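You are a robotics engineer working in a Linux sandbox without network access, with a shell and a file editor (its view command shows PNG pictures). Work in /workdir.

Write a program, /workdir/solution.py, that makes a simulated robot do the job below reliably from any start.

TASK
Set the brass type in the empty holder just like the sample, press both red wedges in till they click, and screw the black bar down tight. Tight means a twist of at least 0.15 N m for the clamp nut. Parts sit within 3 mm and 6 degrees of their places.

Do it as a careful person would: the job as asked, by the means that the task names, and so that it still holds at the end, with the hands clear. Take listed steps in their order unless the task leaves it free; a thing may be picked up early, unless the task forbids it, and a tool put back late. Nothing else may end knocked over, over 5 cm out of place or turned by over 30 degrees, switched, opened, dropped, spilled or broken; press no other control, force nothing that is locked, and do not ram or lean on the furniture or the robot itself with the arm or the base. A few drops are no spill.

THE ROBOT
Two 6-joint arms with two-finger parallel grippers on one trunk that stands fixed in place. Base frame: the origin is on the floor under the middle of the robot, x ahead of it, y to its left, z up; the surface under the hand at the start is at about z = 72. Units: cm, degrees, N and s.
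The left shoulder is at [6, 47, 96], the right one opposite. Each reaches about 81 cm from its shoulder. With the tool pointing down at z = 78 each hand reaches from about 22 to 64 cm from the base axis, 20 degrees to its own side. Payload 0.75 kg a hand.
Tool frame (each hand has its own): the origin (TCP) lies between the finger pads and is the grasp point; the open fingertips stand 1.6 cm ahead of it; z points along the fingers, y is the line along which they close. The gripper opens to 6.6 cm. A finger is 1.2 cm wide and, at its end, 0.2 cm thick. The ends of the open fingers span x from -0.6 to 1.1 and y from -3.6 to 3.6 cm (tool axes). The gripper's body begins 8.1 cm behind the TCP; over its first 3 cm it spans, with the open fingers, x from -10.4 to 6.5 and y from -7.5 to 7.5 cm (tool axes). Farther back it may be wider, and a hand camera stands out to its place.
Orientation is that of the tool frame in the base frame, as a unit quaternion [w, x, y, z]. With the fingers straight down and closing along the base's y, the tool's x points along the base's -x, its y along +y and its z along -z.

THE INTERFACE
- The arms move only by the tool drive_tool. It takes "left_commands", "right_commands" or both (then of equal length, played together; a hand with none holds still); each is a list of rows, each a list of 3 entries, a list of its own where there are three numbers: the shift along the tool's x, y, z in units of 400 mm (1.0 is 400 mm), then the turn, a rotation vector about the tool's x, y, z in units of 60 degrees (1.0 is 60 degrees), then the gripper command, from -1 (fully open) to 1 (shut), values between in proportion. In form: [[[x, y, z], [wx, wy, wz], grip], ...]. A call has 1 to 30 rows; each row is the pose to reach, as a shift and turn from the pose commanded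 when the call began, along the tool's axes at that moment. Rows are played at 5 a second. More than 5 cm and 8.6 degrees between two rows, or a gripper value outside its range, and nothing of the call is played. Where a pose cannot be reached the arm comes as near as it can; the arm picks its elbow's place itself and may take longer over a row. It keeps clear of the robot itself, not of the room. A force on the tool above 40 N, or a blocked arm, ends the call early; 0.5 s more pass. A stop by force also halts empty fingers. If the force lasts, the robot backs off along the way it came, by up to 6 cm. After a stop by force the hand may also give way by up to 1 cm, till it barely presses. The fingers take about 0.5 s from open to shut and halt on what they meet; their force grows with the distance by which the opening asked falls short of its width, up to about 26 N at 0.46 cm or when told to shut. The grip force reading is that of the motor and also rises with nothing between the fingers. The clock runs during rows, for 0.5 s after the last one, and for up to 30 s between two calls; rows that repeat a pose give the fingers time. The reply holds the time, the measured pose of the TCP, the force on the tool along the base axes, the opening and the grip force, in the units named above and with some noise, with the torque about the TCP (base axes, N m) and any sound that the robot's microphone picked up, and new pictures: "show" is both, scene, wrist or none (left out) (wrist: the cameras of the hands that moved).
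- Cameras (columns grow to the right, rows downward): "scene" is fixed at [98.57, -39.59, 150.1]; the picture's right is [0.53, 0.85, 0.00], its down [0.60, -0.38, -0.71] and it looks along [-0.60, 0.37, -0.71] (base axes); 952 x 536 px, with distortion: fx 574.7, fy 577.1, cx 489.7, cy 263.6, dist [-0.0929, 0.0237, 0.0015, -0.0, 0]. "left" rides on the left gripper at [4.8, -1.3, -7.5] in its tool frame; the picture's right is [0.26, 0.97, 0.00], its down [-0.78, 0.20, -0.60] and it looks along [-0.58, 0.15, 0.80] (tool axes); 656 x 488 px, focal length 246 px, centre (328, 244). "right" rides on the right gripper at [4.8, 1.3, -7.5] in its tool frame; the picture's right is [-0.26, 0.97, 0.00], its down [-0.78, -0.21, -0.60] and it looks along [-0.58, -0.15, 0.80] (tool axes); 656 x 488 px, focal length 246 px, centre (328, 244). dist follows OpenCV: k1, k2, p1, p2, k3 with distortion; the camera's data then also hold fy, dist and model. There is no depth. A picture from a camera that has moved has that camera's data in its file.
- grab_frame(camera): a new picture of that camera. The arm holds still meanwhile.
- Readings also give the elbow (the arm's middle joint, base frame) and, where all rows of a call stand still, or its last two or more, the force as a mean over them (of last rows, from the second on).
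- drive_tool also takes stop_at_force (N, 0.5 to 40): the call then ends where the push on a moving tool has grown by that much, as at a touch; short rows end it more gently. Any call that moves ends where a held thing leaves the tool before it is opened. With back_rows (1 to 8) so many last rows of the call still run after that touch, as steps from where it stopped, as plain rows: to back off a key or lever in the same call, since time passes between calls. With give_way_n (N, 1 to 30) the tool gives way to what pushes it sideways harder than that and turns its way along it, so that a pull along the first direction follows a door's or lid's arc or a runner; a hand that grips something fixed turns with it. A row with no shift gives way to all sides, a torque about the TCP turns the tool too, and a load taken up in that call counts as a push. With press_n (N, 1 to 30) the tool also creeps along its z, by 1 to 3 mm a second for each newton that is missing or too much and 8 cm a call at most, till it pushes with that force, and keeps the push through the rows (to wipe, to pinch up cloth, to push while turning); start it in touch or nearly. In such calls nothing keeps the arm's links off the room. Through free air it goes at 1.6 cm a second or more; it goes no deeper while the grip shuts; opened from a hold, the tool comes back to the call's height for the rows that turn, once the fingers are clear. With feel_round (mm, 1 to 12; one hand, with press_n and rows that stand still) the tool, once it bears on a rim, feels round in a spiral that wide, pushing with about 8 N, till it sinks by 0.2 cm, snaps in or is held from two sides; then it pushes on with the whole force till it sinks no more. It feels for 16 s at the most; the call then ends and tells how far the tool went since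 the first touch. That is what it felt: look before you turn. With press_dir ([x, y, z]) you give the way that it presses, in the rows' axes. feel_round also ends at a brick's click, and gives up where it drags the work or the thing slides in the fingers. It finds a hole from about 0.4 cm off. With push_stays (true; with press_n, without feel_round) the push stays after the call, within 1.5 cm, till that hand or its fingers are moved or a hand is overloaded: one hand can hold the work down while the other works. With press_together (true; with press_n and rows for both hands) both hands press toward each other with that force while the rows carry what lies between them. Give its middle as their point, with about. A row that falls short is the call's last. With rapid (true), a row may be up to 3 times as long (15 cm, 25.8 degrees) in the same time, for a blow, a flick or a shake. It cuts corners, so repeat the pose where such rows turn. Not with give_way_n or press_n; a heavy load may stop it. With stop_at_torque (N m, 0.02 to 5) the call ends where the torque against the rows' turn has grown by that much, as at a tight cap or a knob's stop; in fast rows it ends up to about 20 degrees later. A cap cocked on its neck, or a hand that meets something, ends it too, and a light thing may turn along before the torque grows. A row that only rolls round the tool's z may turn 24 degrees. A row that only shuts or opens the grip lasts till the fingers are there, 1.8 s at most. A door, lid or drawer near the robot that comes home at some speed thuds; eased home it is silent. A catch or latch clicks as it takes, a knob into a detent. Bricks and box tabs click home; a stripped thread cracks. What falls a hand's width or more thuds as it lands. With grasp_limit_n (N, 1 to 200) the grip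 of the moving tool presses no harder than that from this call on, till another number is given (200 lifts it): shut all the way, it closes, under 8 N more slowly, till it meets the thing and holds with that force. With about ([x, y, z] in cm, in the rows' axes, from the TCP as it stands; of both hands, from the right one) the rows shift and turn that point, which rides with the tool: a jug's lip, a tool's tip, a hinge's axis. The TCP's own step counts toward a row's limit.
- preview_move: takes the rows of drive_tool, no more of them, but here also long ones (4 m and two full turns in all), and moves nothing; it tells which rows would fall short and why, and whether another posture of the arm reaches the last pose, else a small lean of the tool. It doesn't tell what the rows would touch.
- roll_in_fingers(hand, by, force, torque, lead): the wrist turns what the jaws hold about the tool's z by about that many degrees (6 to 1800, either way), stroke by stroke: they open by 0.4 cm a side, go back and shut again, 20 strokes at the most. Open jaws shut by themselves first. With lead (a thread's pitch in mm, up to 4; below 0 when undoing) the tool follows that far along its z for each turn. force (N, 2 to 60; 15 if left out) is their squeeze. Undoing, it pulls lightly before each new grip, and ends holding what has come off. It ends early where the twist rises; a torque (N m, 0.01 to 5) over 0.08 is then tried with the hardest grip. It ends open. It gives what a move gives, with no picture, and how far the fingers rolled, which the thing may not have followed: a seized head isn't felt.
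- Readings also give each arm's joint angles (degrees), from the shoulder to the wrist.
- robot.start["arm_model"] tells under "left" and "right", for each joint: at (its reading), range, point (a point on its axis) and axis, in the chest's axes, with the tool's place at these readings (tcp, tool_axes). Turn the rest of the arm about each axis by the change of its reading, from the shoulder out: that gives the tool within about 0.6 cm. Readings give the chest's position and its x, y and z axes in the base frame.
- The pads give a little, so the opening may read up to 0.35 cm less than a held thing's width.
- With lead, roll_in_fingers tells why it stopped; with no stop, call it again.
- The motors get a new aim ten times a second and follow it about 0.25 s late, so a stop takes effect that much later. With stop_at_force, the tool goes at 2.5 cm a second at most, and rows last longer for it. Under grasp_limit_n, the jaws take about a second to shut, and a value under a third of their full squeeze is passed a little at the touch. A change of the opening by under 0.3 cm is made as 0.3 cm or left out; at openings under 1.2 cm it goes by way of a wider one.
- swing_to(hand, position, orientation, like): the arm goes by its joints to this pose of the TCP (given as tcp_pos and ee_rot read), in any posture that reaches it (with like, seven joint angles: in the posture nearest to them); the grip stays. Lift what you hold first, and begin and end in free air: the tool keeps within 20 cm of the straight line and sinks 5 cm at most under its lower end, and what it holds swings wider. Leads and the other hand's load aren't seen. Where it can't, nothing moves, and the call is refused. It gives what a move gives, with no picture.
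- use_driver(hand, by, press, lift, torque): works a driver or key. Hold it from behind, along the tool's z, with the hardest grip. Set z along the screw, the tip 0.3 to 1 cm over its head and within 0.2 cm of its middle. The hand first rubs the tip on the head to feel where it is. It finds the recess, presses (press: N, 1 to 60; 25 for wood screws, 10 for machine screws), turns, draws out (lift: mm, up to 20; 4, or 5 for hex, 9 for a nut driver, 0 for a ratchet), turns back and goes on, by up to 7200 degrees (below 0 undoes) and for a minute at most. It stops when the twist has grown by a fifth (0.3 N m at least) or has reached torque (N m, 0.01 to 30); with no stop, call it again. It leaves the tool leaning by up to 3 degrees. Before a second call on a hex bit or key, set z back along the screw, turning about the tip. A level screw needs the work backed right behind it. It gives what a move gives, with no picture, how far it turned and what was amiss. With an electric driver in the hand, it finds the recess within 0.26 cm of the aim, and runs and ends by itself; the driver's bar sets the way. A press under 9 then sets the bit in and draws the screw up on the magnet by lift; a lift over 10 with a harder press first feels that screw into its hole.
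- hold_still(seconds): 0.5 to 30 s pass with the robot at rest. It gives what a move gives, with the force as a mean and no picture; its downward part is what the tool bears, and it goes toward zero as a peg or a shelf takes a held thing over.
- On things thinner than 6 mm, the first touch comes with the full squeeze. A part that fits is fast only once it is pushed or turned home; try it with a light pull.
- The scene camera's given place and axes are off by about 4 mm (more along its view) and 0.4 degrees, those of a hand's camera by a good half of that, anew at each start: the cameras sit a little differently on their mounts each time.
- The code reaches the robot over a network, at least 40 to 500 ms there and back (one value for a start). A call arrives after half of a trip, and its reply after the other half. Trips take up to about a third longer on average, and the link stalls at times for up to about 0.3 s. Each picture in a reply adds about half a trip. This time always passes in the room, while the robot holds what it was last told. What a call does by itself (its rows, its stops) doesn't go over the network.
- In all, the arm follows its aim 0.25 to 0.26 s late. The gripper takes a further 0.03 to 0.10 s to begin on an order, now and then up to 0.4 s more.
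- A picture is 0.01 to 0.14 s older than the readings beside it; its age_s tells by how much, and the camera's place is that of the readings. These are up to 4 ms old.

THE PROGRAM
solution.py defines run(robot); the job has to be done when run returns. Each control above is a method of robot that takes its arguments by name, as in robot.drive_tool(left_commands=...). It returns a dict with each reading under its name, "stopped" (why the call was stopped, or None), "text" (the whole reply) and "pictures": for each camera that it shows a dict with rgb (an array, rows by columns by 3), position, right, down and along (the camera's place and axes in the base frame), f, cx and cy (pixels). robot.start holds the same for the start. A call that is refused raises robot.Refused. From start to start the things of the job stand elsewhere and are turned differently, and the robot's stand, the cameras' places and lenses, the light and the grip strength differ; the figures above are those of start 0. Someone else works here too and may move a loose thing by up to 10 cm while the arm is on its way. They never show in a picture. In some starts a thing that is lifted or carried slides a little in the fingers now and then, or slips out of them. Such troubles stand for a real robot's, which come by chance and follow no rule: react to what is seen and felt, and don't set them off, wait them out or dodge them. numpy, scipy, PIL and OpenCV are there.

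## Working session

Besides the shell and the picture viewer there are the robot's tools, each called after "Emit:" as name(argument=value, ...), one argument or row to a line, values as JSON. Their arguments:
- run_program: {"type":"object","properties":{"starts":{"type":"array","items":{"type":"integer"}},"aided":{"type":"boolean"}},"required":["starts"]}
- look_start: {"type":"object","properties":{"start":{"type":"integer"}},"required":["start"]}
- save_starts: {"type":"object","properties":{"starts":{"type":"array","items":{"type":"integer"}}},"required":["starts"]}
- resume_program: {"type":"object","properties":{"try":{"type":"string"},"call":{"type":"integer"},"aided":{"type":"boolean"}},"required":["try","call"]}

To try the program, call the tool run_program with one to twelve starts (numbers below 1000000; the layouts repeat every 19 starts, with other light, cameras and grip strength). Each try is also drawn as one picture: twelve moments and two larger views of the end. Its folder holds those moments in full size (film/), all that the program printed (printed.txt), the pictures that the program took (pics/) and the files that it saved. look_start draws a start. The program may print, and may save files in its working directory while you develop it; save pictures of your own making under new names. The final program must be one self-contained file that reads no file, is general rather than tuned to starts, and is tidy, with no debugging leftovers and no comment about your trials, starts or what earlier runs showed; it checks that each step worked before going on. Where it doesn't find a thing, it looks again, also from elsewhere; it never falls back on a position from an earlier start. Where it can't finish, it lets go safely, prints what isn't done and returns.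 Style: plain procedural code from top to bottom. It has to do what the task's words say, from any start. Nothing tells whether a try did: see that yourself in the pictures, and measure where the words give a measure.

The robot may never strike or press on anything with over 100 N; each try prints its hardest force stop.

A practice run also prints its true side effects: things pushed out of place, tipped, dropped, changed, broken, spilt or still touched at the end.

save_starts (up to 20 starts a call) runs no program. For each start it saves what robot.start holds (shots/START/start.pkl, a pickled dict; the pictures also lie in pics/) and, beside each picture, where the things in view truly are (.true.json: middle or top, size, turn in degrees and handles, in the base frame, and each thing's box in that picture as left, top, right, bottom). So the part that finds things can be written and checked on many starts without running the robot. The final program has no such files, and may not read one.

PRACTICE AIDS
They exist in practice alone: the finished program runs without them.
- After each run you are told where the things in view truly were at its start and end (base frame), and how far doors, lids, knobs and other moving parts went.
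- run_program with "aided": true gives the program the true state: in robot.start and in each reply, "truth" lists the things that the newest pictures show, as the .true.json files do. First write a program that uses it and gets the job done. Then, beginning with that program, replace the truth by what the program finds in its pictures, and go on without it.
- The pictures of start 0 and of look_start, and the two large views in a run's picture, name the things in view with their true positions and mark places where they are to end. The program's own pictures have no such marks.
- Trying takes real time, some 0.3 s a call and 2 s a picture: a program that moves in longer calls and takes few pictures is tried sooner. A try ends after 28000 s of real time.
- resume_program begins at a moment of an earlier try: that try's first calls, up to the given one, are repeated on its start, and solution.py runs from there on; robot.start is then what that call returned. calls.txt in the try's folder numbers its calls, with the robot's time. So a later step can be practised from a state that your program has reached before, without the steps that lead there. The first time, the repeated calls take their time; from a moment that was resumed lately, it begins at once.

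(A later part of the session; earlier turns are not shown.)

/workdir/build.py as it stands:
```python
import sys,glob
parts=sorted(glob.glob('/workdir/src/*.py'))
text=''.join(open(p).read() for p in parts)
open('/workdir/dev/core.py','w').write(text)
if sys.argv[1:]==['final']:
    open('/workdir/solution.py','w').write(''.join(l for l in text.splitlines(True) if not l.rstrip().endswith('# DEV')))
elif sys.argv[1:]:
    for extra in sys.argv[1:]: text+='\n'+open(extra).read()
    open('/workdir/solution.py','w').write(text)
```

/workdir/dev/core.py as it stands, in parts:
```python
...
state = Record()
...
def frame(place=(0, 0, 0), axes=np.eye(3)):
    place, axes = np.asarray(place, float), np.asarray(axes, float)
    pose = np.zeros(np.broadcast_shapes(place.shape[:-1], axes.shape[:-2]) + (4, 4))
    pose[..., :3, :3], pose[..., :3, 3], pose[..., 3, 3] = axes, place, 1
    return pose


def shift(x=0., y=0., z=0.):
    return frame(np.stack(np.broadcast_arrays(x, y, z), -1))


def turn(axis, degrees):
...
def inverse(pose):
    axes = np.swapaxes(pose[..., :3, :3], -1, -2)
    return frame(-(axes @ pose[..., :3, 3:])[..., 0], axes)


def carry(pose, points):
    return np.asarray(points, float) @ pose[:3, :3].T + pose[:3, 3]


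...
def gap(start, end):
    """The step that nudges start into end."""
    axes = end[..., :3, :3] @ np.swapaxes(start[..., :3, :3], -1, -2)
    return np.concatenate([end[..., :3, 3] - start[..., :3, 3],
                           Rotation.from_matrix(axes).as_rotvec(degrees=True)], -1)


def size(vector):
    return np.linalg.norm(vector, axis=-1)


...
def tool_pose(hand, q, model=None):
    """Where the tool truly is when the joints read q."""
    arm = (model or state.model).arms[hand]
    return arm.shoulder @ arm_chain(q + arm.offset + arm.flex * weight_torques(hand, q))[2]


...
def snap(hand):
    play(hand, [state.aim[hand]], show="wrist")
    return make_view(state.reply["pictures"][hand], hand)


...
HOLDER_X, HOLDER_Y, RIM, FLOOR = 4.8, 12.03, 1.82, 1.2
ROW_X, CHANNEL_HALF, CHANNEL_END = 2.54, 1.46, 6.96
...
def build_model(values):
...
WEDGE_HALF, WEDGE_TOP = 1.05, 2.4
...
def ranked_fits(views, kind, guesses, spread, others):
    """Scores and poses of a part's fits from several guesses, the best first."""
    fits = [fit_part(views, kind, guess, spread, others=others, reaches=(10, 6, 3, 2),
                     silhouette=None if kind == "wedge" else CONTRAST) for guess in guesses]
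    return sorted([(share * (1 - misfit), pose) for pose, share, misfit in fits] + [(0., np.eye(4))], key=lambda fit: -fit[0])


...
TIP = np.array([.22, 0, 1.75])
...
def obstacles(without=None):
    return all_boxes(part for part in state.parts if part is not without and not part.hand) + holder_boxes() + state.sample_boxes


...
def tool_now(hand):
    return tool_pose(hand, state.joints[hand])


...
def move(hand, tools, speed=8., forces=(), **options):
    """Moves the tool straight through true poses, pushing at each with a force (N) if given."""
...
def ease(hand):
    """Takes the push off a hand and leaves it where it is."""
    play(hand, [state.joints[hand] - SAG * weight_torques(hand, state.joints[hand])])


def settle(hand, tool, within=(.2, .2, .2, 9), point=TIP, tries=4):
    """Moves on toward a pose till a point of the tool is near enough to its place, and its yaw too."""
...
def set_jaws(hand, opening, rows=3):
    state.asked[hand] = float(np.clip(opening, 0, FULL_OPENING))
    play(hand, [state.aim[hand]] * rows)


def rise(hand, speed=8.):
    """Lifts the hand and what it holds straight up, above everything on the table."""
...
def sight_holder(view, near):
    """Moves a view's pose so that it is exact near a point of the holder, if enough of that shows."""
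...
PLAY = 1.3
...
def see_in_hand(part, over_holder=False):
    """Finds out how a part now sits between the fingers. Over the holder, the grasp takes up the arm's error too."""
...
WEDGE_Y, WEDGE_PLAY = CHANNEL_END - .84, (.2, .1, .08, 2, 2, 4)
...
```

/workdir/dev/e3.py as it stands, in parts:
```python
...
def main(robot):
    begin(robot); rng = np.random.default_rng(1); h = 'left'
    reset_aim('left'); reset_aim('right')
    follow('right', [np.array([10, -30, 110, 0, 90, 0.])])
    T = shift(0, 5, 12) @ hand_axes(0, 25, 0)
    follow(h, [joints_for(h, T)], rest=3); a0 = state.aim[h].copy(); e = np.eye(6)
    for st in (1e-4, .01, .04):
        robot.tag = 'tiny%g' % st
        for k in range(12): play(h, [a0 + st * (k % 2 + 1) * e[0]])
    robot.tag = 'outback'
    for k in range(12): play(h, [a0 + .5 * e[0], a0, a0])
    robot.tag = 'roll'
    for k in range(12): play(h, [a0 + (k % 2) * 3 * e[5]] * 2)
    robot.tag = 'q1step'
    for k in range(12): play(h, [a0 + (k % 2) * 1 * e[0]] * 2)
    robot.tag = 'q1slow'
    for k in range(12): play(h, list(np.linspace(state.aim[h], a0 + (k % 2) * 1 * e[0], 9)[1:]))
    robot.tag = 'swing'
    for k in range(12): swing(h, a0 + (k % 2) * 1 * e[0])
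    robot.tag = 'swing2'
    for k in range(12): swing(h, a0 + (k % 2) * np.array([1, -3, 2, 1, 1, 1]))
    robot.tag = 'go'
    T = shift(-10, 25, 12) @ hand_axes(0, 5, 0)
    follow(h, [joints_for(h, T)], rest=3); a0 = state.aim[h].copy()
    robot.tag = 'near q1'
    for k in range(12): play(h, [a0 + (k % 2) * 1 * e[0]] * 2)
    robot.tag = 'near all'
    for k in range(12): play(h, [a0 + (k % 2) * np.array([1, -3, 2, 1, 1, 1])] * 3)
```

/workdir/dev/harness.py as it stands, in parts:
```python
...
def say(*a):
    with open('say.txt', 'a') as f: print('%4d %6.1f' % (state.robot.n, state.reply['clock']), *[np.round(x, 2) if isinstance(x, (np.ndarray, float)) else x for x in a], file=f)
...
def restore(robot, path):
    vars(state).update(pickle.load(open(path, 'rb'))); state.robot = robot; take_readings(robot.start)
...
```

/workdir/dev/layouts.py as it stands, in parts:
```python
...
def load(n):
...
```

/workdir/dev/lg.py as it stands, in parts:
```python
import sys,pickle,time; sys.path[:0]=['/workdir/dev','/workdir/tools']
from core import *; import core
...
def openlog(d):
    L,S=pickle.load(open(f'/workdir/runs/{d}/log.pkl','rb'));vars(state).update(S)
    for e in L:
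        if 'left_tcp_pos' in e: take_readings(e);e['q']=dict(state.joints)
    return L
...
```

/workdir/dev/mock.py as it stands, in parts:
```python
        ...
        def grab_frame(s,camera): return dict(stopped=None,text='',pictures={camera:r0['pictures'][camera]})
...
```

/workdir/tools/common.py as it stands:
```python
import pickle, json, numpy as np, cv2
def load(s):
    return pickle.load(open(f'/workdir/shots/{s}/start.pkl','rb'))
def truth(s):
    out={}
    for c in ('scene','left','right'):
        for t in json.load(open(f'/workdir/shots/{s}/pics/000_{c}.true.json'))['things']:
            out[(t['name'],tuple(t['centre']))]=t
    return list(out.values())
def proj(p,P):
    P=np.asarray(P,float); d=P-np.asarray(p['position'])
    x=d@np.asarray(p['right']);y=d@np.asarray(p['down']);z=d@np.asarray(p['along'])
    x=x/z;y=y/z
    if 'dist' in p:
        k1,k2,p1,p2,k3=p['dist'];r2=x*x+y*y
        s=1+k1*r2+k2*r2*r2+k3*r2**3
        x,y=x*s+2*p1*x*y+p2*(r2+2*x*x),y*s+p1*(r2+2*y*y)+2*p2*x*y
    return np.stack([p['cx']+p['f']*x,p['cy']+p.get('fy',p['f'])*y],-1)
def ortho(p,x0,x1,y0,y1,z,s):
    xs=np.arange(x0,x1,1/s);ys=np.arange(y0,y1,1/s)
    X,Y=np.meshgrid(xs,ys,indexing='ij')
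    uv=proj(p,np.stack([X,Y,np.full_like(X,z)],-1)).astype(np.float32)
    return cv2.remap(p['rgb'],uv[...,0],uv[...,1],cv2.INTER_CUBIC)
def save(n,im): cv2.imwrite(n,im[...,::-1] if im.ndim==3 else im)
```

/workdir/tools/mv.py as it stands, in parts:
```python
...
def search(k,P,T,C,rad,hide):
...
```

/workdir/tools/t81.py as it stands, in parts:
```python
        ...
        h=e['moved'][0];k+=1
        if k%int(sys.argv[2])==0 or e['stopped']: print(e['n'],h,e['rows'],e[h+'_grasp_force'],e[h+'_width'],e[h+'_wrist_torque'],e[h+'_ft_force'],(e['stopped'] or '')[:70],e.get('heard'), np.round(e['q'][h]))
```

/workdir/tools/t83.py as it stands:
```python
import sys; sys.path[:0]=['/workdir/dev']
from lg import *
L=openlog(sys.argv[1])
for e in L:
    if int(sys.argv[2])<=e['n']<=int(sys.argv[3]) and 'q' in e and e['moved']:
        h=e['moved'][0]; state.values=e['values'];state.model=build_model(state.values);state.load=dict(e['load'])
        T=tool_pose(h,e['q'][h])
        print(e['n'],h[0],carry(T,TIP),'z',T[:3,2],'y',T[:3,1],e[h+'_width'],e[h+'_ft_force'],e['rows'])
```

View /workdir/v/m.png

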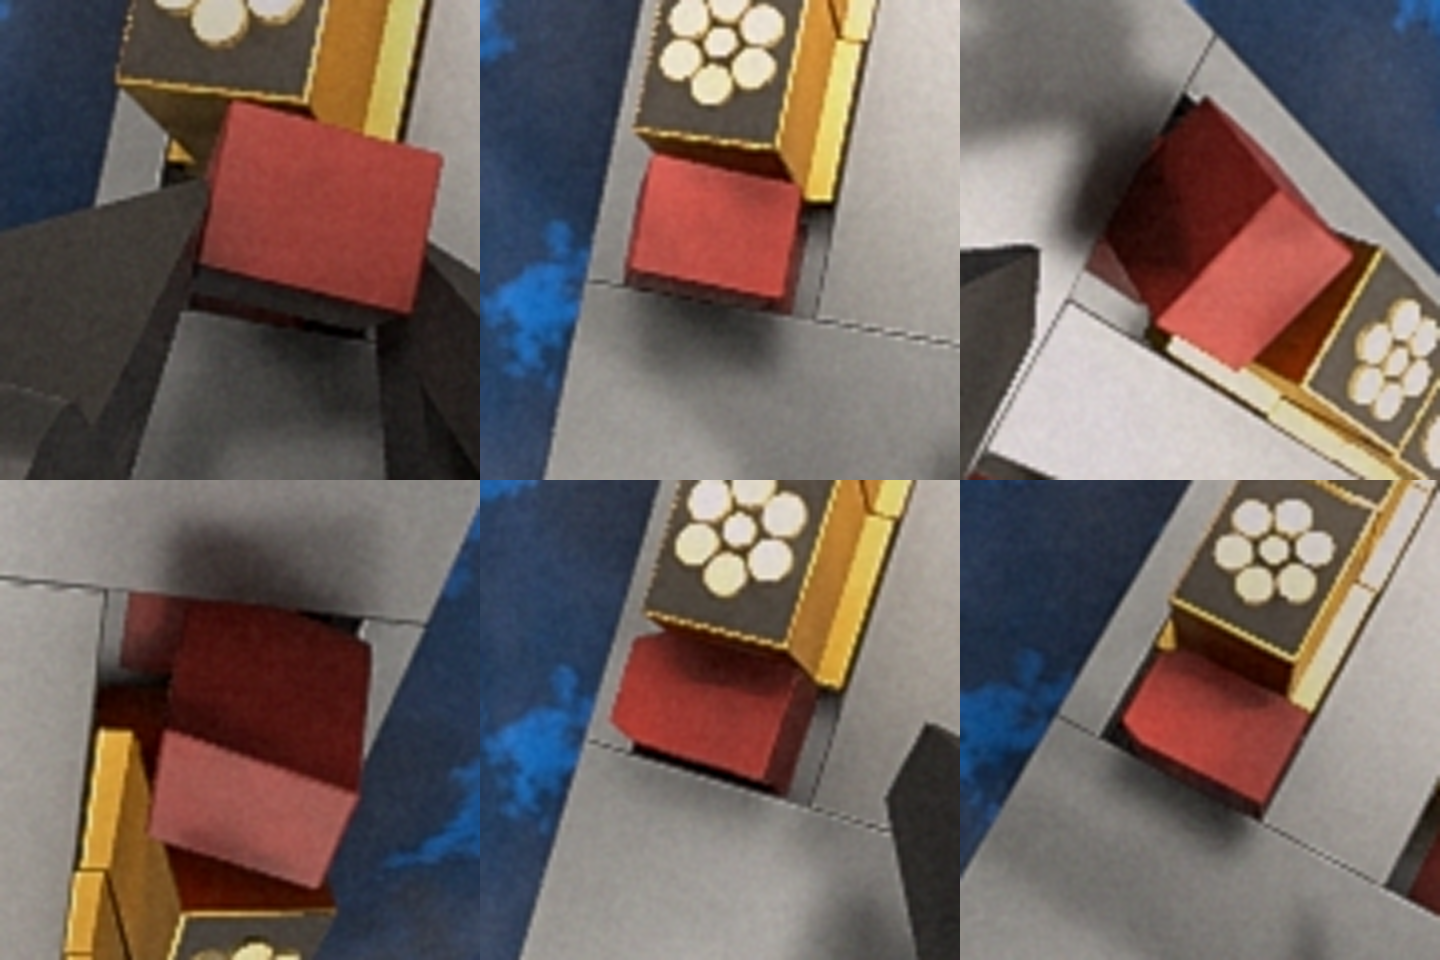

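```bash
cd /workdir && cat > dev/e18.py <<'E'
def wedge_truth(tag):
    r = state.robot.r.grab_frame(camera='scene')
    t = min((t for t in r['truth'] if 'wedge' in t['name']), key=lambda t: -t['centre'][2])
    print(tag, t['centre'], t['yaw'], t['tilt'], t['foot_top_z'], carry(tool_now('left'), TIP).round(2), state.opening['left'])
def resume_state(robot, run, cpname, n):
    restore(robot, '/workdir/runs/%s/cp_%s.pkl' % (run, cpname))
    L, _ = pickle.load(open('/workdir/runs/%s/log.pkl' % run, 'rb'))
    e = [e for e in L if e['n'] == n][0]
    state.values = e['values']; state.model = build_model(state.values); state.aim = dict(e['aim']); state.load = dict(e['load']); state.asked = dict(e['asked'])
def main(robot):
    resume_state(robot, '053_start1020', 's13', 449)
    hand = 'left'
    wedge_truth('held')
    set_jaws(hand, 3.4)
    wedge_truth('open')
    for k in range(4):
        move(hand, [shift(z=.5) @ tool_now(hand)])
        wedge_truth('up')
def dump(): pass
E
python build.py dev/harness.py dev/e18.py; sed -n '447,451p' runs/053_start1020/calls.txt
```

```text
447 1043.7 s drive_tool
448 1045.7 s drive_tool
449 1046.6 s drive_tool
450 1048.2 s drive_tool
451 1050.0 s drive_tool
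```

Emit:
resume_program(
  try="053_start1020",
  call=449,
  aided=true,
)

```text
start 1020: the program ran to its end; ended at 1057 s after 11 calls; force stops 0; side effects: ty wedge0 is still touched; picture: runs/055_start1020/film.png
truly, at the start (base frame, cm): letter k type middle [59.2, 35.2, 73.6], turned -138.0 degrees; letter e type middle [53.5, 10.2, 73.6], turned 115.0 degrees; letter e type middle [55.9, 19.2, 73.6], turned 72.0 degrees; letter p type middle [47.1, 6.5, 73.6], turned 31.0 degrees; letter s type middle [53.9, 27.1, 73.6], turned 127.0 degrees; flower type middle [47.3, 13.0, 73.6], turned 105.0 degrees; letter w type middle [49.1, 20.7, 73.6], turned 74.0 degrees; letter a type middle [59.6, 8.5, 73.6], turned 174.0 degrees; letter r type middle [44.6, 25.8, 73.6], turned -83.0 degrees; letter m type middle [63.6, 20.4, 73.6], turned 38.0 degrees; flower type middle [44.3, -8.1, 73.6], turned 169.0 degrees; clamp bar middle [51.6, -38.4, 73.2], turned -76.0 degrees; red wedge middle [45.1, -0.9, 72.8], turned 162.0 degrees; clamp nut middle [48.1, -17.3, 72.7], turned 101.0 degrees; red wedge middle [51.0, 1.8, 72.8], turned 72.0 degrees; clamp nut middle [51.3, -23.8, 72.7], turned -134.0 degrees
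truly, at the end (base frame, cm): letter k type middle [60.0, -11.9, 74.8], turned -90.0 degrees; letter e type middle [60.1, -10.0, 74.9], turned -90.0 degrees; letter e type middle [60.0, -8.2, 74.8], turned -90.0 degrees; letter p type middle [60.0, -6.3, 74.8], turned -90.0 degrees; letter s type middle [60.0, -4.4, 74.8], turned -90.0 degrees; flower type middle [54.9, -2.1, 74.9], turned 90.0 degrees; letter w type middle [55.0, -11.6, 74.9], turned -90.0 degrees; letter a type middle [55.0, -9.1, 74.9], turned -90.0 degrees; letter r type middle [55.0, -6.9, 74.8], turned -90.0 degrees; letter m type middle [54.9, -4.5, 74.8], turned -90.0 degrees; flower type middle [60.1, -2.1, 74.8], turned 90.0 degrees; clamp bar middle [51.6, -38.4, 73.2], turned -76.0 degrees; red wedge middle [59.9, 0.1, 74.8], turned 93.0 degrees; clamp nut middle [48.1, -17.3, 72.7], turned 101.0 degrees; red wedge middle [51.0, 1.8, 72.8], turned 72.0 degrees; clamp nut middle [51.3, -23.8, 72.7], turned -134.0 degrees
held [59.3, 0.1, 74.8] 90.0 24 [73.3, 76.3] [1.82 6.33 2.83] 2.0
open [60.2, 0.1, 74.7] 93.0 22 [73.2, 76.2] [1.93 6.35 2.89] 3.4
up [60.1, 0.1, 74.7] 93.0 26 [73.2, 76.3] [1.69 6.51 2.96] 3.4
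up [60.0, 0.1, 74.8] 93.0 29 [73.2, 76.3] [1.55 6.61 3.04] 3.4
up [60.0, 0.1, 74.8] 93.0 29 [73.2, 76.3] [1.47 6.65 3.17] 3.4
up [59.9, 0.1, 74.8] 93.0 33 [73.2, 76.4] [1.31 6.73 3.27] 3.4
```

```bash
cd /workdir; python - <<'E'
s=open('dev/e18.py').read()
a=s.index("    set_jaws(hand, 3.4)"); b=s.index("def dump")
s=s[:a]+'''    for w in (2.1, 2.4, 2.7, 3.0, 3.4):
        set_jaws(hand, w, 2)
        wedge_truth('open')
    rise(hand)
    wedge_truth('up')
'''+s[b:]
open('dev/e18.py','w').write(s)
E
python build.py dev/harness.py dev/e18.py
```

```text
(no output)
```

Emit:
resume_program(
  try="053_start1020",
  call=449,
  aided=true,
)

```text
start 1020: the program ran to its end; ended at 1058 s after 13 calls; force stops 0; side effects: none; picture: runs/056_start1020/film.png
truly, at the start (base frame, cm): letter k type middle [59.2, 35.2, 73.6], turned -138.0 degrees; letter e type middle [53.5, 10.2, 73.6], turned 115.0 degrees; letter e type middle [55.9, 19.2, 73.6], turned 72.0 degrees; letter p type middle [47.1, 6.5, 73.6], turned 31.0 degrees; letter s type middle [53.9, 27.1, 73.6], turned 127.0 degrees; flower type middle [47.3, 13.0, 73.6], turned 105.0 degrees; letter w type middle [49.1, 20.7, 73.6], turned 74.0 degrees; letter a type middle [59.6, 8.5, 73.6], turned 174.0 degrees; letter r type middle [44.6, 25.8, 73.6], turned -83.0 degrees; letter m type middle [63.6, 20.4, 73.6], turned 38.0 degrees; flower type middle [44.3, -8.1, 73.6], turned 169.0 degrees; clamp bar middle [51.6, -38.4, 73.2], turned -76.0 degrees; red wedge middle [45.1, -0.9, 72.8], turned 162.0 degrees; clamp nut middle [48.1, -17.3, 72.7], turned 101.0 degrees; red wedge middle [51.0, 1.8, 72.8], turned 72.0 degrees; clamp nut middle [51.3, -23.8, 72.7],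 turned -134.0 degrees
truly, at the end (base frame, cm): letter k type middle [60.0, -11.9, 74.8], turned -90.0 degrees; letter e type middle [60.1, -10.0, 74.9], turned -90.0 degrees; letter e type middle [60.0, -8.2, 74.8], turned -90.0 degrees; letter p type middle [60.0, -6.3, 74.8], turned -90.0 degrees; letter s type middle [60.0, -4.4, 74.8], turned -90.0 degrees; flower type middle [54.9, -2.1, 74.9], turned 90.0 degrees; letter w type middle [55.0, -11.6, 74.9], turned -90.0 degrees; letter a type middle [55.0, -9.1, 74.9], turned -90.0 degrees; letter r type middle [55.0, -6.9, 74.8], turned -90.0 degrees; letter m type middle [54.9, -4.5, 74.8], turned -90.0 degrees; flower type middle [60.1, -2.1, 74.8], turned 90.0 degrees; clamp bar middle [51.6, -38.4, 73.2], turned -76.0 degrees; red wedge middle [60.1, 0.1, 74.5], turned 92.0 degrees; clamp nut middle [48.1, -17.3, 72.7], turned 101.0 degrees; red wedge middle [51.0, 1.8, 72.8], turned 72.0 degrees; clamp nut middle [51.3, -23.8, 72.7], turned -134.0 degrees
held [59.3, 0.1, 74.8] 90.0 24 [73.3, 76.3] [1.82 6.33 2.83] 2.0
open [59.4, 0.0, 74.7] 90.0 24 [73.2, 76.2] [1.87 6.32 2.87] 2.06
open [59.6, 0.0, 74.7] 90.0 20 [73.2, 76.2] [1.91 6.29 2.91] 2.38
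open [59.7, 0.0, 74.7] 90.0 20 [73.2, 76.2] [1.85 6.2  2.97] 2.66
open [59.9, 0.1, 74.6] 89.0 12 [73.2, 76.0] [1.99 6.44 2.92] 2.99
open [60.0, 0.1, 74.6] 91.0 4 [73.3, 75.8] [1.95 6.41 2.94] 3.38
up [60.1, 0.1, 74.5] 92.0 0 [73.3, 75.7] [1.75 6.46 6.63] 3.38
```

```bash
cd /workdir && cat > tools/t84.py <<'E'
import glob,re,collections,os
takes=collections.Counter();slips=collections.defaultdict(list)
for d in sorted(glob.glob('/workdir/runs/0*')):
    n=int(os.path.basename(d)[:3])
    if n not in (33,34,35,36,38,39,50,53) or not os.path.exists(d+'/say.txt'): continue
    kind=None
    for l in open(d+'/say.txt'):
        w=l.split()
        if len(w)>3 and w[2]=='plan': kind=w[3] if w[3] in('bar','nut','wedge') else 'type';takes[kind]+=1;n0=int(w[0])
        if 'left the tool' in l: slips[kind].append((os.path.basename(d)[:3]+':'+d.split('start')[1],int(w[0])-n0,re.search(r'row (\d+)',l).group(1)))
print(takes)
for k,v in slips.items(): print(k,len(v),v)
E
python tools/t84.py; python tools/t83.py 053_start1022 305 313;python tools/t83.py 053_start1022 402 412
```

```text
Counter({'type': 547, 'wedge': 129, 'nut': 65, 'bar': 43})
bar 8 [('033:3', 28, '4'), ('033:6', 28, '21'), ('033:6', 27, '10'), ('033:6', 25, '4'), ('033:6', 28, '13'), ('033:6', 26, '17'), ('053:1022', 9, '23'), ('053:1022', 11, '17')]
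type 13 [('035:14', 8, '5'), ('036:12', 8, '5'), ('036:12', 9, '5'), ('036:12', 7, '5'), ('038:33', 7, '6'), ('039:35', 7, '6'), ('039:47', 11, '8'), ('039:52', 9, '6'), ('039:52', 8, '5'), ('050:1006', 10, '5'), ('053:1020', 9, '5'), ('053:1021', 7, '6'), ('053:1023', 8, '5')]
wedge 20 [('038:33', 8, '8'), ('039:37', 10, '5'), ('039:37', 9, '5'), ('039:37', 8, '4'), ('039:37', 9, '4'), ('039:37', 8, '5'), ('039:37', 8, '4'), ('050:1006', 8, '6'), ('050:1016', 8, '4'), ('050:1016', 9, '4'), ('050:1016', 10, '4'), ('050:1016', 9, '5'), ('050:1016', 9, '4'), ('053:1020', 7, '4'), ('053:1020', 9, '5'), ('053:1020', 10, '5'), ('053:1020', 10, '4'), ('053:1020', 11, '4'), ('053:1020', 9, '5'), ('053:1021', 10, '8')]
nut 1 [('053:1023', 7, '6')]
305 l [-18.62  47.78  37.27] z [ 0.21  0.07 -0.98] y [-0.15  0.99  0.04] 0.0 [1.6, 0.0, 1.2] 17
306 r [ -6.14 -21.29   6.47] z [-0.12 -0.48 -0.87] y [-0.97  0.25  0.  ] 6.6 [-2.4, -2.0, 1.1] 14
307 r [ -6.14 -21.28   6.47] z [-0.12 -0.48 -0.87] y [-0.97  0.25  0.  ] 6.6 [-1.9, -2.2, 0.8] 1
308 r [ -6.04 -21.31   1.8 ] z [-0.12 -0.48 -0.87] y [-0.97  0.24  0.  ] 2.9 [-3.1, -1.2, 0.7] 5
309 r [ -6.03 -21.29   1.79] z [-0.12 -0.48 -0.87] y [-0.97  0.24 -0.  ] 1.55 [-2.7, -3.7, 1.2] 4
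310 r [ -6.24 -21.44   7.26] z [-0.13 -0.49 -0.86] y [-0.97  0.24  0.01] 1.55 [0.9, 0.4, -6.4] 6
311 r [-0.4  -1.16 11.85] z [ 0.13  0.44 -0.89] y [0.97 0.11 0.2 ] 0.0 [-0.4, -0.9, 1.1] 29
402 r [-18.4  -47.43  37.21] z [ 0.21 -0.02 -0.98] y [-0.2   0.98 -0.06] 6.58 [1.9, 1.2, 0.8] 12
403 l [-2.44 -2.62  6.74] z [ 0.23 -0.12 -0.97] y [-0.46 -0.89 -0.  ] 6.55 [-2.9, 2.9, 0.9] 30
404 l [-2.43 -2.65  6.74] z [ 0.23 -0.12 -0.97] y [-0.46 -0.89 -0.  ] 6.55 [-2.2, 2.6, 0.0] 2
405 l [-2.42 -2.67  6.75] z [ 0.23 -0.12 -0.97] y [-0.46 -0.89 -0.  ] 6.55 [-0.9, 3.1, 1.2] 1
406 l [-2.38 -2.68  6.27] z [ 0.23 -0.12 -0.96] y [-0.46 -0.89 -0.  ] 2.85 [0.7, -0.4, 0.2] 3
407 l [-2.42 -2.64  6.26] z [ 0.23 -0.12 -0.97] y [-0.46 -0.89  0.  ] 1.55 [-2.2, 1.2, 2.2] 4
408 l [-2.74 -2.31  6.77] z [ 0.22 -0.1  -0.97] y [-0.45 -0.89 -0.01] 1.55 [0.5, -1.3, -6.3] 3
409 l [-3.01 -1.94  7.06] z [ 0.2  -0.09 -0.97] y [-0.45 -0.89 -0.01] 1.55 [0.7, -0.6, -6.2] 3
410 l [-0.81 -2.02 15.16] z [ 0.23 -0.24 -0.94] y [0.97 0.11 0.21] 0.0 [1.0, -0.7, -1.3] 30
```

```bash
cd /workdir && cat > tools/t85.py <<'E'
import sys; sys.path[:0]=['/workdir/dev']
from lg import *
L=openlog('053_start1022')
for a,b,h in ((310,311,'right'),(409,410,'left')):
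    e,f=[[e for e in L if e['n']==n][0] for n in (a,b)]
    print(e['q'][h],f['q'][h],f['aim'][h],e[h+'_grasp_force'],f['text'][:200].replace('\n',' | '))
    T0=tool_pose(h,e['q'][h])
    for q in np.linspace(e['q'][h],f['q'][h],6):
        T=tool_pose(h,q); R=T[:3,:3]@T0[:3,:3].T
        print('   ',carry(T,TIP),'tilt',np.degrees(np.arccos(R[2,2].clip(-1,1))).round(), R[:,2])
E
python tools/t85.py; for r in runs/053* runs/050* runs/039*; do python - $r <<'E'
import sys,pickle
L,_=pickle.load(open(sys.argv[1]+'/log.pkl','rb')) if 0 else (None,None)
E
grep -h -A8 "plan bar" $r/say.txt | grep "in hand bar" | head -1 | cut -c1-110; done
```

```text
[ 44.82  54.17  57.42 -10.69  97.02 -26.71] [ 44.46  49.51  56.06  19.99  52.07 120.02] [ 44.16  52.89  55.26  24.27  45.81 140.89] 33.7 clock: 616.0 | left_tcp_pos: [28.57, 51.05, 110.43] | left_ee_rot: [0.087, -0.088, 0.992, 0.01] | left_ft_force: [1.0, -0.1, 0.3] | left_wrist_torque: [-0.05, 0.0, 0.0] | left_width: 0.0 | left_grasp_force: 23.4 | 
    [ -6.24 -21.49   7.14] tilt 0.0 [ 0. -0.  1.]
    [ -5.56 -17.47   6.28] tilt 16.0 [-0.26 -0.07  0.96]
    [ -4.68 -13.15   6.3 ] tilt 26.0 [-0.44 -0.03  0.9 ]
    [-3.53 -8.79  7.26] tilt 29.0 [-0.48  0.07  0.88]
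    [-2.08 -4.68  9.15] tilt 24.0 [-0.38  0.13  0.92]
    [-0.33 -1.09 11.86] tilt 12.0 [-0.2   0.06  0.98]
[-50.17  50.74  59.14   5.18  61.46 151.77] [-46.68  43.07  58.83  -1.51  61.34  36.19] [-46.68  41.31  58.31  -1.56  61.15  36.19] 33.5 clock: 976.6 | left_tcp_pos: [46.81, 3.05, 88.52] | left_ee_rot: [0.144, 0.651, 0.745, -0.026] | left_ft_force: [1.0, -0.7, -1.3] | left_wrist_torque: [0.02, -0.03, -0.02] | left_width: 0.0 | left_grasp_force: 25
    [-3.02 -1.93  7.01] tilt 0.0 [0. 0. 1.]
    [-2.48 -1.98  8.61] tilt 7.0 [0.02 0.12 0.99]
    [-1.99 -2.01 10.21] tilt 14.0 [-0.01  0.24  0.97]
    [-1.56 -2.01 11.83] tilt 21.0 [-0.07  0.35  0.94]
    [-1.18 -2.01 13.46] tilt 26.0 [-0.15  0.42  0.9 ]
    [-0.83 -2.01 15.11] tilt 31.0 [-0.25  0.45  0.86]
 476 1007.8 in hand bar 0.78 1.54 [-0.    0.    0.1   0.01  1.09  0.18]
 445  886.8 in hand bar 0.7 1.55 [-0.   -0.01  0.1   0.42  0.54 -0.09]
 407  821.7 in hand bar 0.71 1.52 [-0.05  0.01  0.05 -0.35  0.63 -0.34]
 438 1031.8 in hand bar 0.63 1.55 [ 0.01  0.02 -0.01 -0.24 -0.62  0.29]
 510 1082.9 in hand bar 0.55 1.55 [ 0.03  0.02 -0.05 -0.02  6.49 -3.16]
 425  862.3 in hand bar 0.68 1.54 [ 0.02 -0.02  0.1   0.24  1.08 -0.45]
 519 1087.8 in hand bar 0.56 1.55 [ 0.01  0.    0.    0.15  0.12 -0.08]
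 430  934.2 in hand bar 0.58 1.56 [-0.01 -0.04  0.03  0.32 -0.35  0.75]
 411  947.4 in hand bar 0.5 1.55 [ 0.08 -0.01  0.01  0.02 -2.87 -0.1 ]
 537 1156.8 in hand bar 0.73 1.54 [ 0.06  0.01  0.    0.15  4.61 -1.02]
 445  990.2 in hand bar 0.7 1.55 [ 0.02 -0.01  0.1   0.3   0.47 -0.22]
 593 1311.7 in hand bar 0.75 1.54 [-0.    0.02  0.   -0.   -0.16  0.19]
 457  938.3 in hand bar 0.79 1.53 [-0.03 -0.01  0.11 -0.3   0.9  -0.02]
```

```bash
cd /workdir && python - <<'E'
s=open('dev/e18.py').read()
a=s.index("def main"); 
s=s[:a]+'''def tr():
    r = state.robot.r.grab_frame(camera='scene')
    t = min((t for t in r['truth'] if 'wedge' in t['name']), key=lambda t: -t['centre'][2])
    return '%s t%d' % (t['centre'][::2], t['tilt'])
def lower(part, seat):
    see_in_hand(part, over_holder=True)
    hand, axis = part.hand, part.pose[:3, 2]
    edge = np.array([0, -WEDGE_HALF * np.sign(part.pose[0, 1]), 0])
    goal = seat[:3, 3] + (max(-WEDGE_HALF - .03, .02 - CHANNEL_HALF - (RIM - FLOOR) * axis[0] / axis[2]), 0, 0)
    tool, edge = frame(goal - carry(part.pose, edge)) @ tool_now(hand), carry(inverse(part.grasp), edge)
    for _ in range(5):
        move(hand, [frame(.25 * axis) @ tool], 3.)
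        settle(hand, frame(.15 * axis) @ tool, (.07, .15, .15, 9), edge)
        move(hand, [frame(-.1 * axis) @ tool] * 2, 3., [(0, 0, 0), (0, 0, -4)], rest=2)
        ease(hand)
        miss = carry(tool_now(hand), edge) - goal
        if abs(miss[0]) < .11 and miss[2] < .25:
            break
    return miss
def main(robot):
    resume_state(robot, '053_start1020', 's13', 449)
    hand = 'left'
    for s in state.slots: s.part.pose[1, 3] = s.y
    part = min((p for p in state.parts if p.kind == 'wedge'), key=lambda p: -p.pose[1, 3] * 0 + size(p.pose[:2, 3] - (-12.4, 4.1)))
    seat = shift(ROW_X, WEDGE_Y, FLOOR) @ turn(2, 90)
    part.hand, part.width = hand, 2.1
    part.grasp = inverse(shift(ROW_X - 1.1, WEDGE_Y, FLOOR) @ turn(1, -24) @ shift(WEDGE_HALF) @ turn(2, 90)) @ tool_now(hand)
    for k in range(16):
        move(hand, [shift(z=.4) @ tool_now(hand)], 3.)
        miss = lower(part, seat)
        a = tr()
        if k % 3 < 2:
            for w in np.arange(0, PLAY, .3): set_jaws(hand, 2.1 + w, 2)
        else:
            set_jaws(hand, 3.4)
        view = snap(hand); sight_holder(view, seat[:3, 3])
        guesses = [shift(ROW_X - WEDGE_HALF + x, WEDGE_Y, FLOOR) @ turn(1, lean) @ shift(WEDGE_HALF) @ turn(2, 90) for x in (-.3, 0, .3, .6) for lean in (0, -10, -20)]
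        score, pose = ranked_fits([view], "wedge", guesses, WEDGE_PLAY, obstacles(part))[0]
        print('GS'[k % 3 > 1], miss.round(2)[::2], a, '>', tr(), 'seen %.2f' % score, gap(seat, pose).round(2)[[0, 2, 4]], 'edge %.2f' % (carry(pose, (0, WEDGE_HALF, 0))[0] - ROW_X + WEDGE_HALF))
        set_jaws(hand, 0, 4)
'''
open('dev/e19.py','w').write(s)
E
python build.py dev/harness.py dev/e19.py
```

```text
(no output)
```

Emit:
resume_program(
  try="053_start1020",
  call=449,
  aided=true,
)

```text
start 1020: the program ran to its end; ended at 1091 s after 33 calls; force stops 0; side effects: none; picture: runs/057_start1020/film.png
truly, at the start (base frame, cm): letter k type middle [59.2, 35.2, 73.6], turned -138.0 degrees; letter e type middle [53.5, 10.2, 73.6], turned 115.0 degrees; letter e type middle [55.9, 19.2, 73.6], turned 72.0 degrees; letter p type middle [47.1, 6.5, 73.6], turned 31.0 degrees; letter s type middle [53.9, 27.1, 73.6], turned 127.0 degrees; flower type middle [47.3, 13.0, 73.6], turned 105.0 degrees; letter w type middle [49.1, 20.7, 73.6], turned 74.0 degrees; letter a type middle [59.6, 8.5, 73.6], turned 174.0 degrees; letter r type middle [44.6, 25.8, 73.6], turned -83.0 degrees; letter m type middle [63.6, 20.4, 73.6], turned 38.0 degrees; flower type middle [44.3, -8.1, 73.6], turned 169.0 degrees; clamp bar middle [51.6, -38.4, 73.2], turned -76.0 degrees; red wedge middle [45.1, -0.9, 72.8], turned 162.0 degrees; clamp nut middle [48.1, -17.3, 72.7], turned 101.0 degrees; red wedge middle [51.0, 1.8, 72.8], turned 72.0 degrees; clamp nut middle [51.3, -23.8, 72.7], turned -134.0 degrees
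truly, at the end (base frame, cm): letter k type middle [60.0, -11.9, 74.8], turned -90.0 degrees; letter e type middle [60.1, -10.0, 74.9], turned -90.0 degrees; letter e type middle [60.0, -8.2, 74.8], turned -90.0 degrees; letter p type middle [60.0, -6.3, 74.9], turned -90.0 degrees; letter s type middle [60.0, -4.4, 74.9], turned -90.0 degrees; flower type middle [54.9, -2.1, 74.9], turned 90.0 degrees; letter w type middle [55.0, -11.6, 74.9], turned -90.0 degrees; letter a type middle [55.0, -9.1, 74.9], turned -90.0 degrees; letter r type middle [55.0, -6.9, 74.8], turned -90.0 degrees; letter m type middle [54.9, -4.5, 74.8], turned -90.0 degrees; flower type middle [60.1, -2.1, 74.9], turned 90.0 degrees; clamp bar middle [51.6, -38.4, 73.2], turned -76.0 degrees; red wedge middle [60.0, 0.1, 74.5], turned 92.0 degrees; clamp nut middle [48.1, -17.3, 72.7], turned 101.0 degrees; red wedge middle [51.0, 1.8, 72.8], turned 72.0 degrees; clamp nut middle [51.3, -23.8, 72.7], turned -134.0 degrees
G [-0.07  0.04] [59.3, 74.9] t24 > [60.1, 74.6] t12 seen 0.60 [  0.4   0.1 -12.2] edge 0.42
G [ 0.01 -0.18] [59.3, 74.9] t23 > [60.1, 74.5] t0 seen 0.73 [ 0.07 -0.07  0.08] edge 0.07
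Traceback (most recent call last):
  File "solution.py", line 2284, in run
    try: main(Spy(robot))
         ~~~~^^^^^^^^^^^^
  File "solution.py", line 2347, in main
    miss = lower(part, seat)
  File "solution.py", line 2323, in lower
    see_in_hand(part, over_holder=True)
    ~~~~~~~~~~~^^^^^^^^^^^^^^^^^^^^^^^^
  File "solution.py", line 1514, in see_in_hand
    raise Trouble("the " + part.kind + " is not in the hand as it should be")
<run_path>.Trouble: the wedge is not in the hand as it should be
```

```bash
cd /workdir && python - <<'E'
s=open('dev/e19.py').read()
s=s.replace("def lower(part, seat):","def lower(part, seat, force, eased):").replace("(0, 0, -4)], rest=2)\n        ease(hand)","(0, 0, -force)], rest=2)\n        if eased: ease(hand)")
s=s.replace("for k in range(16):","for k in range(24):").replace("miss = lower(part, seat)","force, eased = ((4, 1), (8, 1), (4, 0))[k % 3]; miss = lower(part, seat, force, eased)")
a=s.index("        if k % 3 < 2:"); b=s.index("        view = snap")
s=s[:a]+"        for w in (0, .3, .6, .9): set_jaws(hand, 2.1 + w, 2)\n"+s[b:]
s=s.replace("print('GS'[k % 3 > 1],","print(force, eased,").replace("'seen %.2f' % score, gap(seat, pose).round(2)[[0, 2, 4]], ","'%.1f' % score, ")
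open('dev/e19.py','w').write(s)
E
python build.py dev/harness.py dev/e19.py
```

```text
(no output)
```

Emit:
resume_program(
  try="053_start1020",
  call=449,
  aided=true,
)

```text
start 1020: the program ran to its end; ended at 1109 s after 45 calls; force stops 0; side effects: ty wedge0 is still touched; picture: runs/058_start1020/film.png
truly, at the start (base frame, cm): letter k type middle [59.2, 35.2, 73.6], turned -138.0 degrees; letter e type middle [53.5, 10.2, 73.6], turned 115.0 degrees; letter e type middle [55.9, 19.2, 73.6], turned 72.0 degrees; letter p type middle [47.1, 6.5, 73.6], turned 31.0 degrees; letter s type middle [53.9, 27.1, 73.6], turned 127.0 degrees; flower type middle [47.3, 13.0, 73.6], turned 105.0 degrees; letter w type middle [49.1, 20.7, 73.6], turned 74.0 degrees; letter a type middle [59.6, 8.5, 73.6], turned 174.0 degrees; letter r type middle [44.6, 25.8, 73.6], turned -83.0 degrees; letter m type middle [63.6, 20.4, 73.6], turned 38.0 degrees; flower type middle [44.3, -8.1, 73.6], turned 169.0 degrees; clamp bar middle [51.6, -38.4, 73.2], turned -76.0 degrees; red wedge middle [45.1, -0.9, 72.8], turned 162.0 degrees; clamp nut middle [48.1, -17.3, 72.7], turned 101.0 degrees; red wedge middle [51.0, 1.8, 72.8], turned 72.0 degrees; clamp nut middle [51.3, -23.8, 72.7], turned -134.0 degrees
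truly, at the end (base frame, cm): letter k type middle [60.0, -11.9, 74.8], turned -90.0 degrees; letter e type middle [60.1, -10.0, 74.8], turned -90.0 degrees; letter e type middle [60.0, -8.2, 74.9], turned -90.0 degrees; letter p type middle [60.0, -6.3, 74.9], turned -90.0 degrees; letter s type middle [60.0, -4.4, 74.9], turned -90.0 degrees; flower type middle [54.9, -2.1, 74.9], turned 90.0 degrees; letter w type middle [55.0, -11.6, 74.9], turned -90.0 degrees; letter a type middle [55.0, -9.1, 74.9], turned -90.0 degrees; letter r type middle [55.0, -6.9, 74.8], turned -90.0 degrees; letter m type middle [54.9, -4.5, 74.8], turned -90.0 degrees; flower type middle [60.1, -2.1, 74.8], turned 90.0 degrees; clamp bar middle [51.6, -38.4, 73.2], turned -76.0 degrees; red wedge middle [59.2, 0.0, 74.8], turned 91.0 degrees; clamp nut middle [48.1, -17.3, 72.7], turned 101.0 degrees; red wedge middle [51.0, 1.8, 72.8], turned 72.0 degrees; clamp nut middle [51.3, -23.8, 72.7], turned -134.0 degrees
4 1 [-0.06  0.03] [59.3, 74.9] t24 > [59.8, 74.7] t20 0.7 edge -0.34
8 1 [-0.06  0.02] [59.4, 74.7] t26 > [59.9, 74.6] t9 0.5 edge 0.63
4 0 [-0.08 -0.08] [59.3, 74.8] t26 > [59.8, 74.6] t14 0.4 edge 0.02
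Traceback (most recent call last):
  File "solution.py", line 2284, in run
    try: main(Spy(robot))
         ~~~~^^^^^^^^^^^^
  File "solution.py", line 2346, in main
    move(hand, [shift(z=.4) @ tool_now(hand)], 3.)
    ~~~~^^^^^^^^^^^^^^^^^^^^^^^^^^^^^^^^^^^^^^^^^^
  File "solution.py", line 1072, in move
    return follow(hand, path, speed, **options)
  File "solution.py", line 256, in follow
    return play(hand, list(aims) + [aims[-1]] * rest, **options)
  File "solution.py", line 214, in play
    raise Trouble(reply["stopped"] or "a pose is out of reach")
<run_path>.Trouble: stopped in row 3 (left hand): the held thing left the tool; the commanded pose is now the measured one
```

```bash
cd /workdir && for r in runs/04[5-9]* runs/05[0-3]*; do [ -f $r/say.txt ] && grep -h "lowered\|let go\|centred" $r/say.txt | sed 's/\[ */[/g; s/ *\]/]/g; s/  */ /g; s/\b0\././g' | awk -v r=$(basename $r | sed s/_start/:/) '/lowered/{l=$0} /let go/{g=$0;f=1} /centred/&&f{f=0; sub(/.*lowered /,"",l); sub(/.*let go /,"",g); c=$0; sub(/.*centred /,"",c); print r, l, g, c}'; done | cut -c1-130
```

```text
045:41 [-.04 -.14 .16] [-.5 -.01 .86] [59.2, .1, 75.0|y89 t31 [.16 .12 .04] [59.9, .1, 74.6|y94 t10 .93 [.04 -.11 .02 .38 -.12 .31
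046:41 [-.04 -.11 .14] [-.51 -. .86] [59.2, .1, 75.0|y89 t31 [.08 .09 .12] [59.9, .1, 74.6|y94 t10 .82 [.02 -.11 .03 .17 .05 -.24]
047:41 [-.03 -.1 .09] [-.51 -. .86] [59.2, .1, 74.9|y90 t31 [.14 .1 .01] [59.9, .1, 74.6|y94 t9 .92 [.01 -.13 .02 .44 -.13 1.23] [
048:11 [-.29 -.01 -.06] [. -. 1.]  [-.2 -.11 .07]  .64 [.06 -.21 .13 -5.09 -1.14 -.02] 
048:11 [-.08 .02 -.14] [. -. 1.]  [-.1 -.01 -.12]  .4 [-.09 . .01 -1.08 -6.77 1.67] 
050:1001 [-.06 .07 .] [-.41 -. .91] [-. .21 -.04] .42 [.06 -.16 -.06 -3.01 -.68 -3.46]
050:1001 [-.02 .03 -.09] [-.1 . .99] [-.68 .06 -.08] .65 [-.02 -. -.04 -.29 1.79 -.59]
050:1004 [-. -.04 .21] [-.21 -.01 .98] [.01 -.03 .21] .73 [-.01 -.27 -.01 -6.08 .58 -.35]
050:1004 [.06 -.05 .16] [-.01 -. 1.] [.16 .01 .06] .6 [.02 -.33 .04 -7.26 -1.36 -.65]
050:1006 [-.07 .02 -.02] [-.41 -. .91] [-.02 .08 -.01] .92 [.08 .02 -.06 -.33 -1.21 -.48]
050:1006 [.08 .04 .] [-.11 . .99] [.2 -.1 .2] .77 [-.21 .05 -.02 -.47 -.95 .09]
050:1010 [.01 -.17 .11] [-.5 -. .87] [.07 -.18 .14] .64 [-. -.07 .03 .53 -.04 -1.8]
050:1010 [.02 .03 .07] [-.11 . .99] [.28 -.02 .13] .45 [.05 .04 -.03 .23 -1.37 -.63]
050:1014 [.02 -.16 .41] [.01 -.01 1.] [.09 -.16 .41] .61 [-.19 -.12 -. .39 .28 -1.31]
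050:1014 [-.05 .01 -.07] [-. . 1.] [-.07 .02 -.09] .72 [-.08 -.21 -.01 -4.79 .75 1.]
050:1016 [-.06 .03 -.07] [-.41 -. .91] [-.06 -.02 -.01] .68 [.19 -.28 .19 -5.7 -10.42 -1.82]
052:1016 [-.1 -.18 .08] [-.41 -. .91] [-.13 -.17 .07] .55 [.3 -.07 -.03 .03 .69 .25]
052:1016 [-.09 -.17 .12] [-.4 -. .92] [-.01 -.05 .06] .64 [.03 -.08 .02 .42 -.08 -.51]
053:1020 [-.06 -.04 -.06] [-.41 -. .91] [.05 -.02 -.01] .75 [.58 -.21 .38 -5.4 -19.43 -1.48]
053:1021 [.01 -.1 .01] [-.21 -. .98] [.02 -.11 .03] .82 [.02 -.24 -.04 -5.74 -.56 .82]
053:1021 [.05 .02 -.02] [-.01 -. 1.] [-.04 .05 -.03] .63 [-.07 -.29 .01 -6.34 1.29 .32]
053:1022 [.06 -.02 .26] [-. -.01 1.] [.04 .01 .25] .51 [.02 -.36 .04 -8.36 -.58 -.68]
053:1022 [-.02 -. .01] [-. -.01 1.] [-.05 . .01] .66 [.02 -.26 .01 -5.44 -1.02 -.49]
053:1023 [-.1 -.11 .17] [-.22 -. .98] [-.14 -.11 .17] .78 [.05 -.28 -.03 -6.18 -.04 1.56]
053:1023 [-.01 .06 -.06] [-.02 . 1.] [-.03 .06 -.07] .62 [-.03 -.28 -.01 -6.07 -.49 1.35]
053:1024 [.05 . .16] [-.01 -. 1.] [.05 -.01 .17] .53 [.08 -.3 .03 -6.76 -1.25 -1.33]
053:1024 [.05 -.27 .3] [-. . 1.] [.02 -.23 .25] .61 [. -.25 . -6.07 -1.21 1.75]
053:1025 [-.09 -.04 .11] [-.41 -.01 .91] [-.06 .21 -.03] .41 [.04 -.06 -.05 -.91 -.72 -1.82]
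053:1025 [.09 .05 -.11] [-.12 -. .99] [-. .1 -.13] .8 [.07 -.23 -.02 -5.8 -.93 -.5]
```

```bash
cd /workdir && python - <<'E'
s=open('dev/e19.py').read()
a=s.index("def lower"); b=s.index("def main")
s=s[:a]+'''def lower(part, seat):
    see_in_hand(part, over_holder=True)
    hand, axis = part.hand, part.pose[:3, 2]
    edge = np.array([0, -WEDGE_HALF * np.sign(part.pose[0, 1]), 0])
    goal = seat[:3, 3] + (max(-WEDGE_HALF, .15 - CHANNEL_HALF - (RIM - FLOOR) * axis[0] / axis[2]), 0, 0)
    tool, edge = frame(goal - carry(part.pose, edge)) @ tool_now(hand), carry(inverse(part.grasp), edge)
    for k in range(6):
        move(hand, [frame(.25 * axis) @ tool], 3.)
        settle(hand, frame(.15 * axis) @ tool, (.07, .15, .15, 9), edge)
        move(hand, [frame(-.1 * axis) @ tool] * 2, 3., [(0, 0, 0), (0, 0, -4)], rest=2)
        ease(hand)
        miss = carry(tool_now(hand), edge) - goal
        if abs(miss[0] - .01) < .08 and miss[2] < .25:
            break
        tool = shift(-.5 * miss[0]) @ tool
    return k, miss
'''+s[b:]
a=s.index("    for k in range(24)")
s=s[:a]+'''    for k in range(12):
        move(hand, [shift(z=.4) @ tool_now(hand)], 3.)
        n, miss = lower(part, seat)
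        a = tr()
        if k % 2: set_jaws(hand, 2.7, 2)
        else:
            for w in (0, .3, .6): set_jaws(hand, 2.1 + w, 2)
        print('GS'[k % 2], n, miss.round(2)[::2], a, '>', tr())
        set_jaws(hand, 0, 4)
'''
s=s.replace("return '%s t%d' % (t['centre'][::2], t['tilt'])","return '%s t%d e%.2f' % (t['centre'][::2], t['tilt'], t['centre'][0] - 1.594 * np.sin(np.radians(41.2 - t['tilt'])) - 58.99)")
open('dev/e19.py','w').write(s)
E
python build.py dev/harness.py dev/e19.py
```

```text
(no output)
```

Emit:
resume_program(
  try="053_start1020",
  call=449,
  aided=true,
)

```text
start 1020: the program ran to its end; ended at 1264 s after 157 calls; force stops 0; side effects: none; picture: runs/059_start1020/film.png
truly, at the start (base frame, cm): letter k type middle [59.2, 35.2, 73.6], turned -138.0 degrees; letter e type middle [53.5, 10.2, 73.6], turned 115.0 degrees; letter e type middle [55.9, 19.2, 73.6], turned 72.0 degrees; letter p type middle [47.1, 6.5, 73.6], turned 31.0 degrees; letter s type middle [53.9, 27.1, 73.6], turned 127.0 degrees; flower type middle [47.3, 13.0, 73.6], turned 105.0 degrees; letter w type middle [49.1, 20.7, 73.6], turned 74.0 degrees; letter a type middle [59.6, 8.5, 73.6], turned 174.0 degrees; letter r type middle [44.6, 25.8, 73.6], turned -83.0 degrees; letter m type middle [63.6, 20.4, 73.6], turned 38.0 degrees; flower type middle [44.3, -8.1, 73.6], turned 169.0 degrees; clamp bar middle [51.6, -38.4, 73.2], turned -76.0 degrees; red wedge middle [45.1, -0.9, 72.8], turned 162.0 degrees; clamp nut middle [48.1, -17.3, 72.7], turned 101.0 degrees; red wedge middle [51.0, 1.8, 72.8], turned 72.0 degrees; clamp nut middle [51.3, -23.8, 72.7], turned -134.0 degrees
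truly, at the end (base frame, cm): letter k type middle [60.0, -11.9, 74.8], turned -90.0 degrees; letter e type middle [60.1, -10.0, 74.9], turned -90.0 degrees; letter e type middle [60.0, -8.2, 74.9], turned -90.0 degrees; letter p type middle [60.0, -6.3, 74.8], turned -90.0 degrees; letter s type middle [60.0, -4.4, 74.8], turned -90.0 degrees; flower type middle [54.9, -2.1, 74.9], turned 90.0 degrees; letter w type middle [55.0, -11.6, 74.9], turned -90.0 degrees; letter a type middle [55.0, -9.1, 74.9], turned -90.0 degrees; letter r type middle [55.0, -6.9, 74.8], turned -90.0 degrees; letter m type middle [54.9, -4.5, 74.8], turned -90.0 degrees; flower type middle [60.1, -2.1, 74.8], turned 90.0 degrees; clamp bar middle [51.6, -38.4, 73.2], turned -76.0 degrees; red wedge middle [60.2, 0.0, 74.7], turned 89.0 degrees; clamp nut middle [48.1, -17.3, 72.7], turned 101.0 degrees; red wedge middle [51.0, 1.8, 72.8], turned 72.0 degrees; clamp nut middle [51.3, -23.8, 72.7], turned -134.0 degrees
G 1 [-0.04  0.16] [59.4, 75.0] t24 e-0.06 > [59.9, 74.6] t11 e0.11
S 0 [-0.05 -0.04] [59.4, 74.8] t26 e-0.01 > [59.8, 74.6] t13 e0.06
G 5 [-0.16  0.04] [59.3, 75.0] t23 e-0.19 > [59.7, 74.7] t19 e0.11
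S 0 [ 0.  -0.1] [59.5, 74.7] t24 e0.04 > [59.8, 74.7] t21 e0.26
G 1 [-0.06 -0.04] [59.4, 74.7] t24 e-0.06 > [59.7, 74.7] t20 e0.13
S 1 [-0.01 -0.1 ] [59.5, 74.7] t24 e0.04 > [59.9, 74.6] t11 e0.11
G 0 [-0.04 -0.16] [59.4, 74.8] t22 e-0.11 > [59.8, 74.7] t24 e0.34
S 2 [-0.07 -0.35] [59.4, 74.7] t24 e-0.06 > [59.8, 74.7] t21 e0.26
Traceback (most recent call last):
  File "solution.py", line 2284, in run
    try: main(Spy(robot))
         ~~~~^^^^^^^^^^^^
  File "solution.py", line 2348, in main
    n, miss = lower(part, seat)
              ~~~~~^^^^^^^^^^^^
  File "solution.py", line 2323, in lower
    see_in_hand(part, over_holder=True)
    ~~~~~~~~~~~^^^^^^^^^^^^^^^^^^^^^^^^
  File "solution.py", line 1514, in see_in_hand
    raise Trouble("the " + part.kind + " is not in the hand as it should be")
<run_path>.Trouble: the wedge is not in the hand as it should be
```

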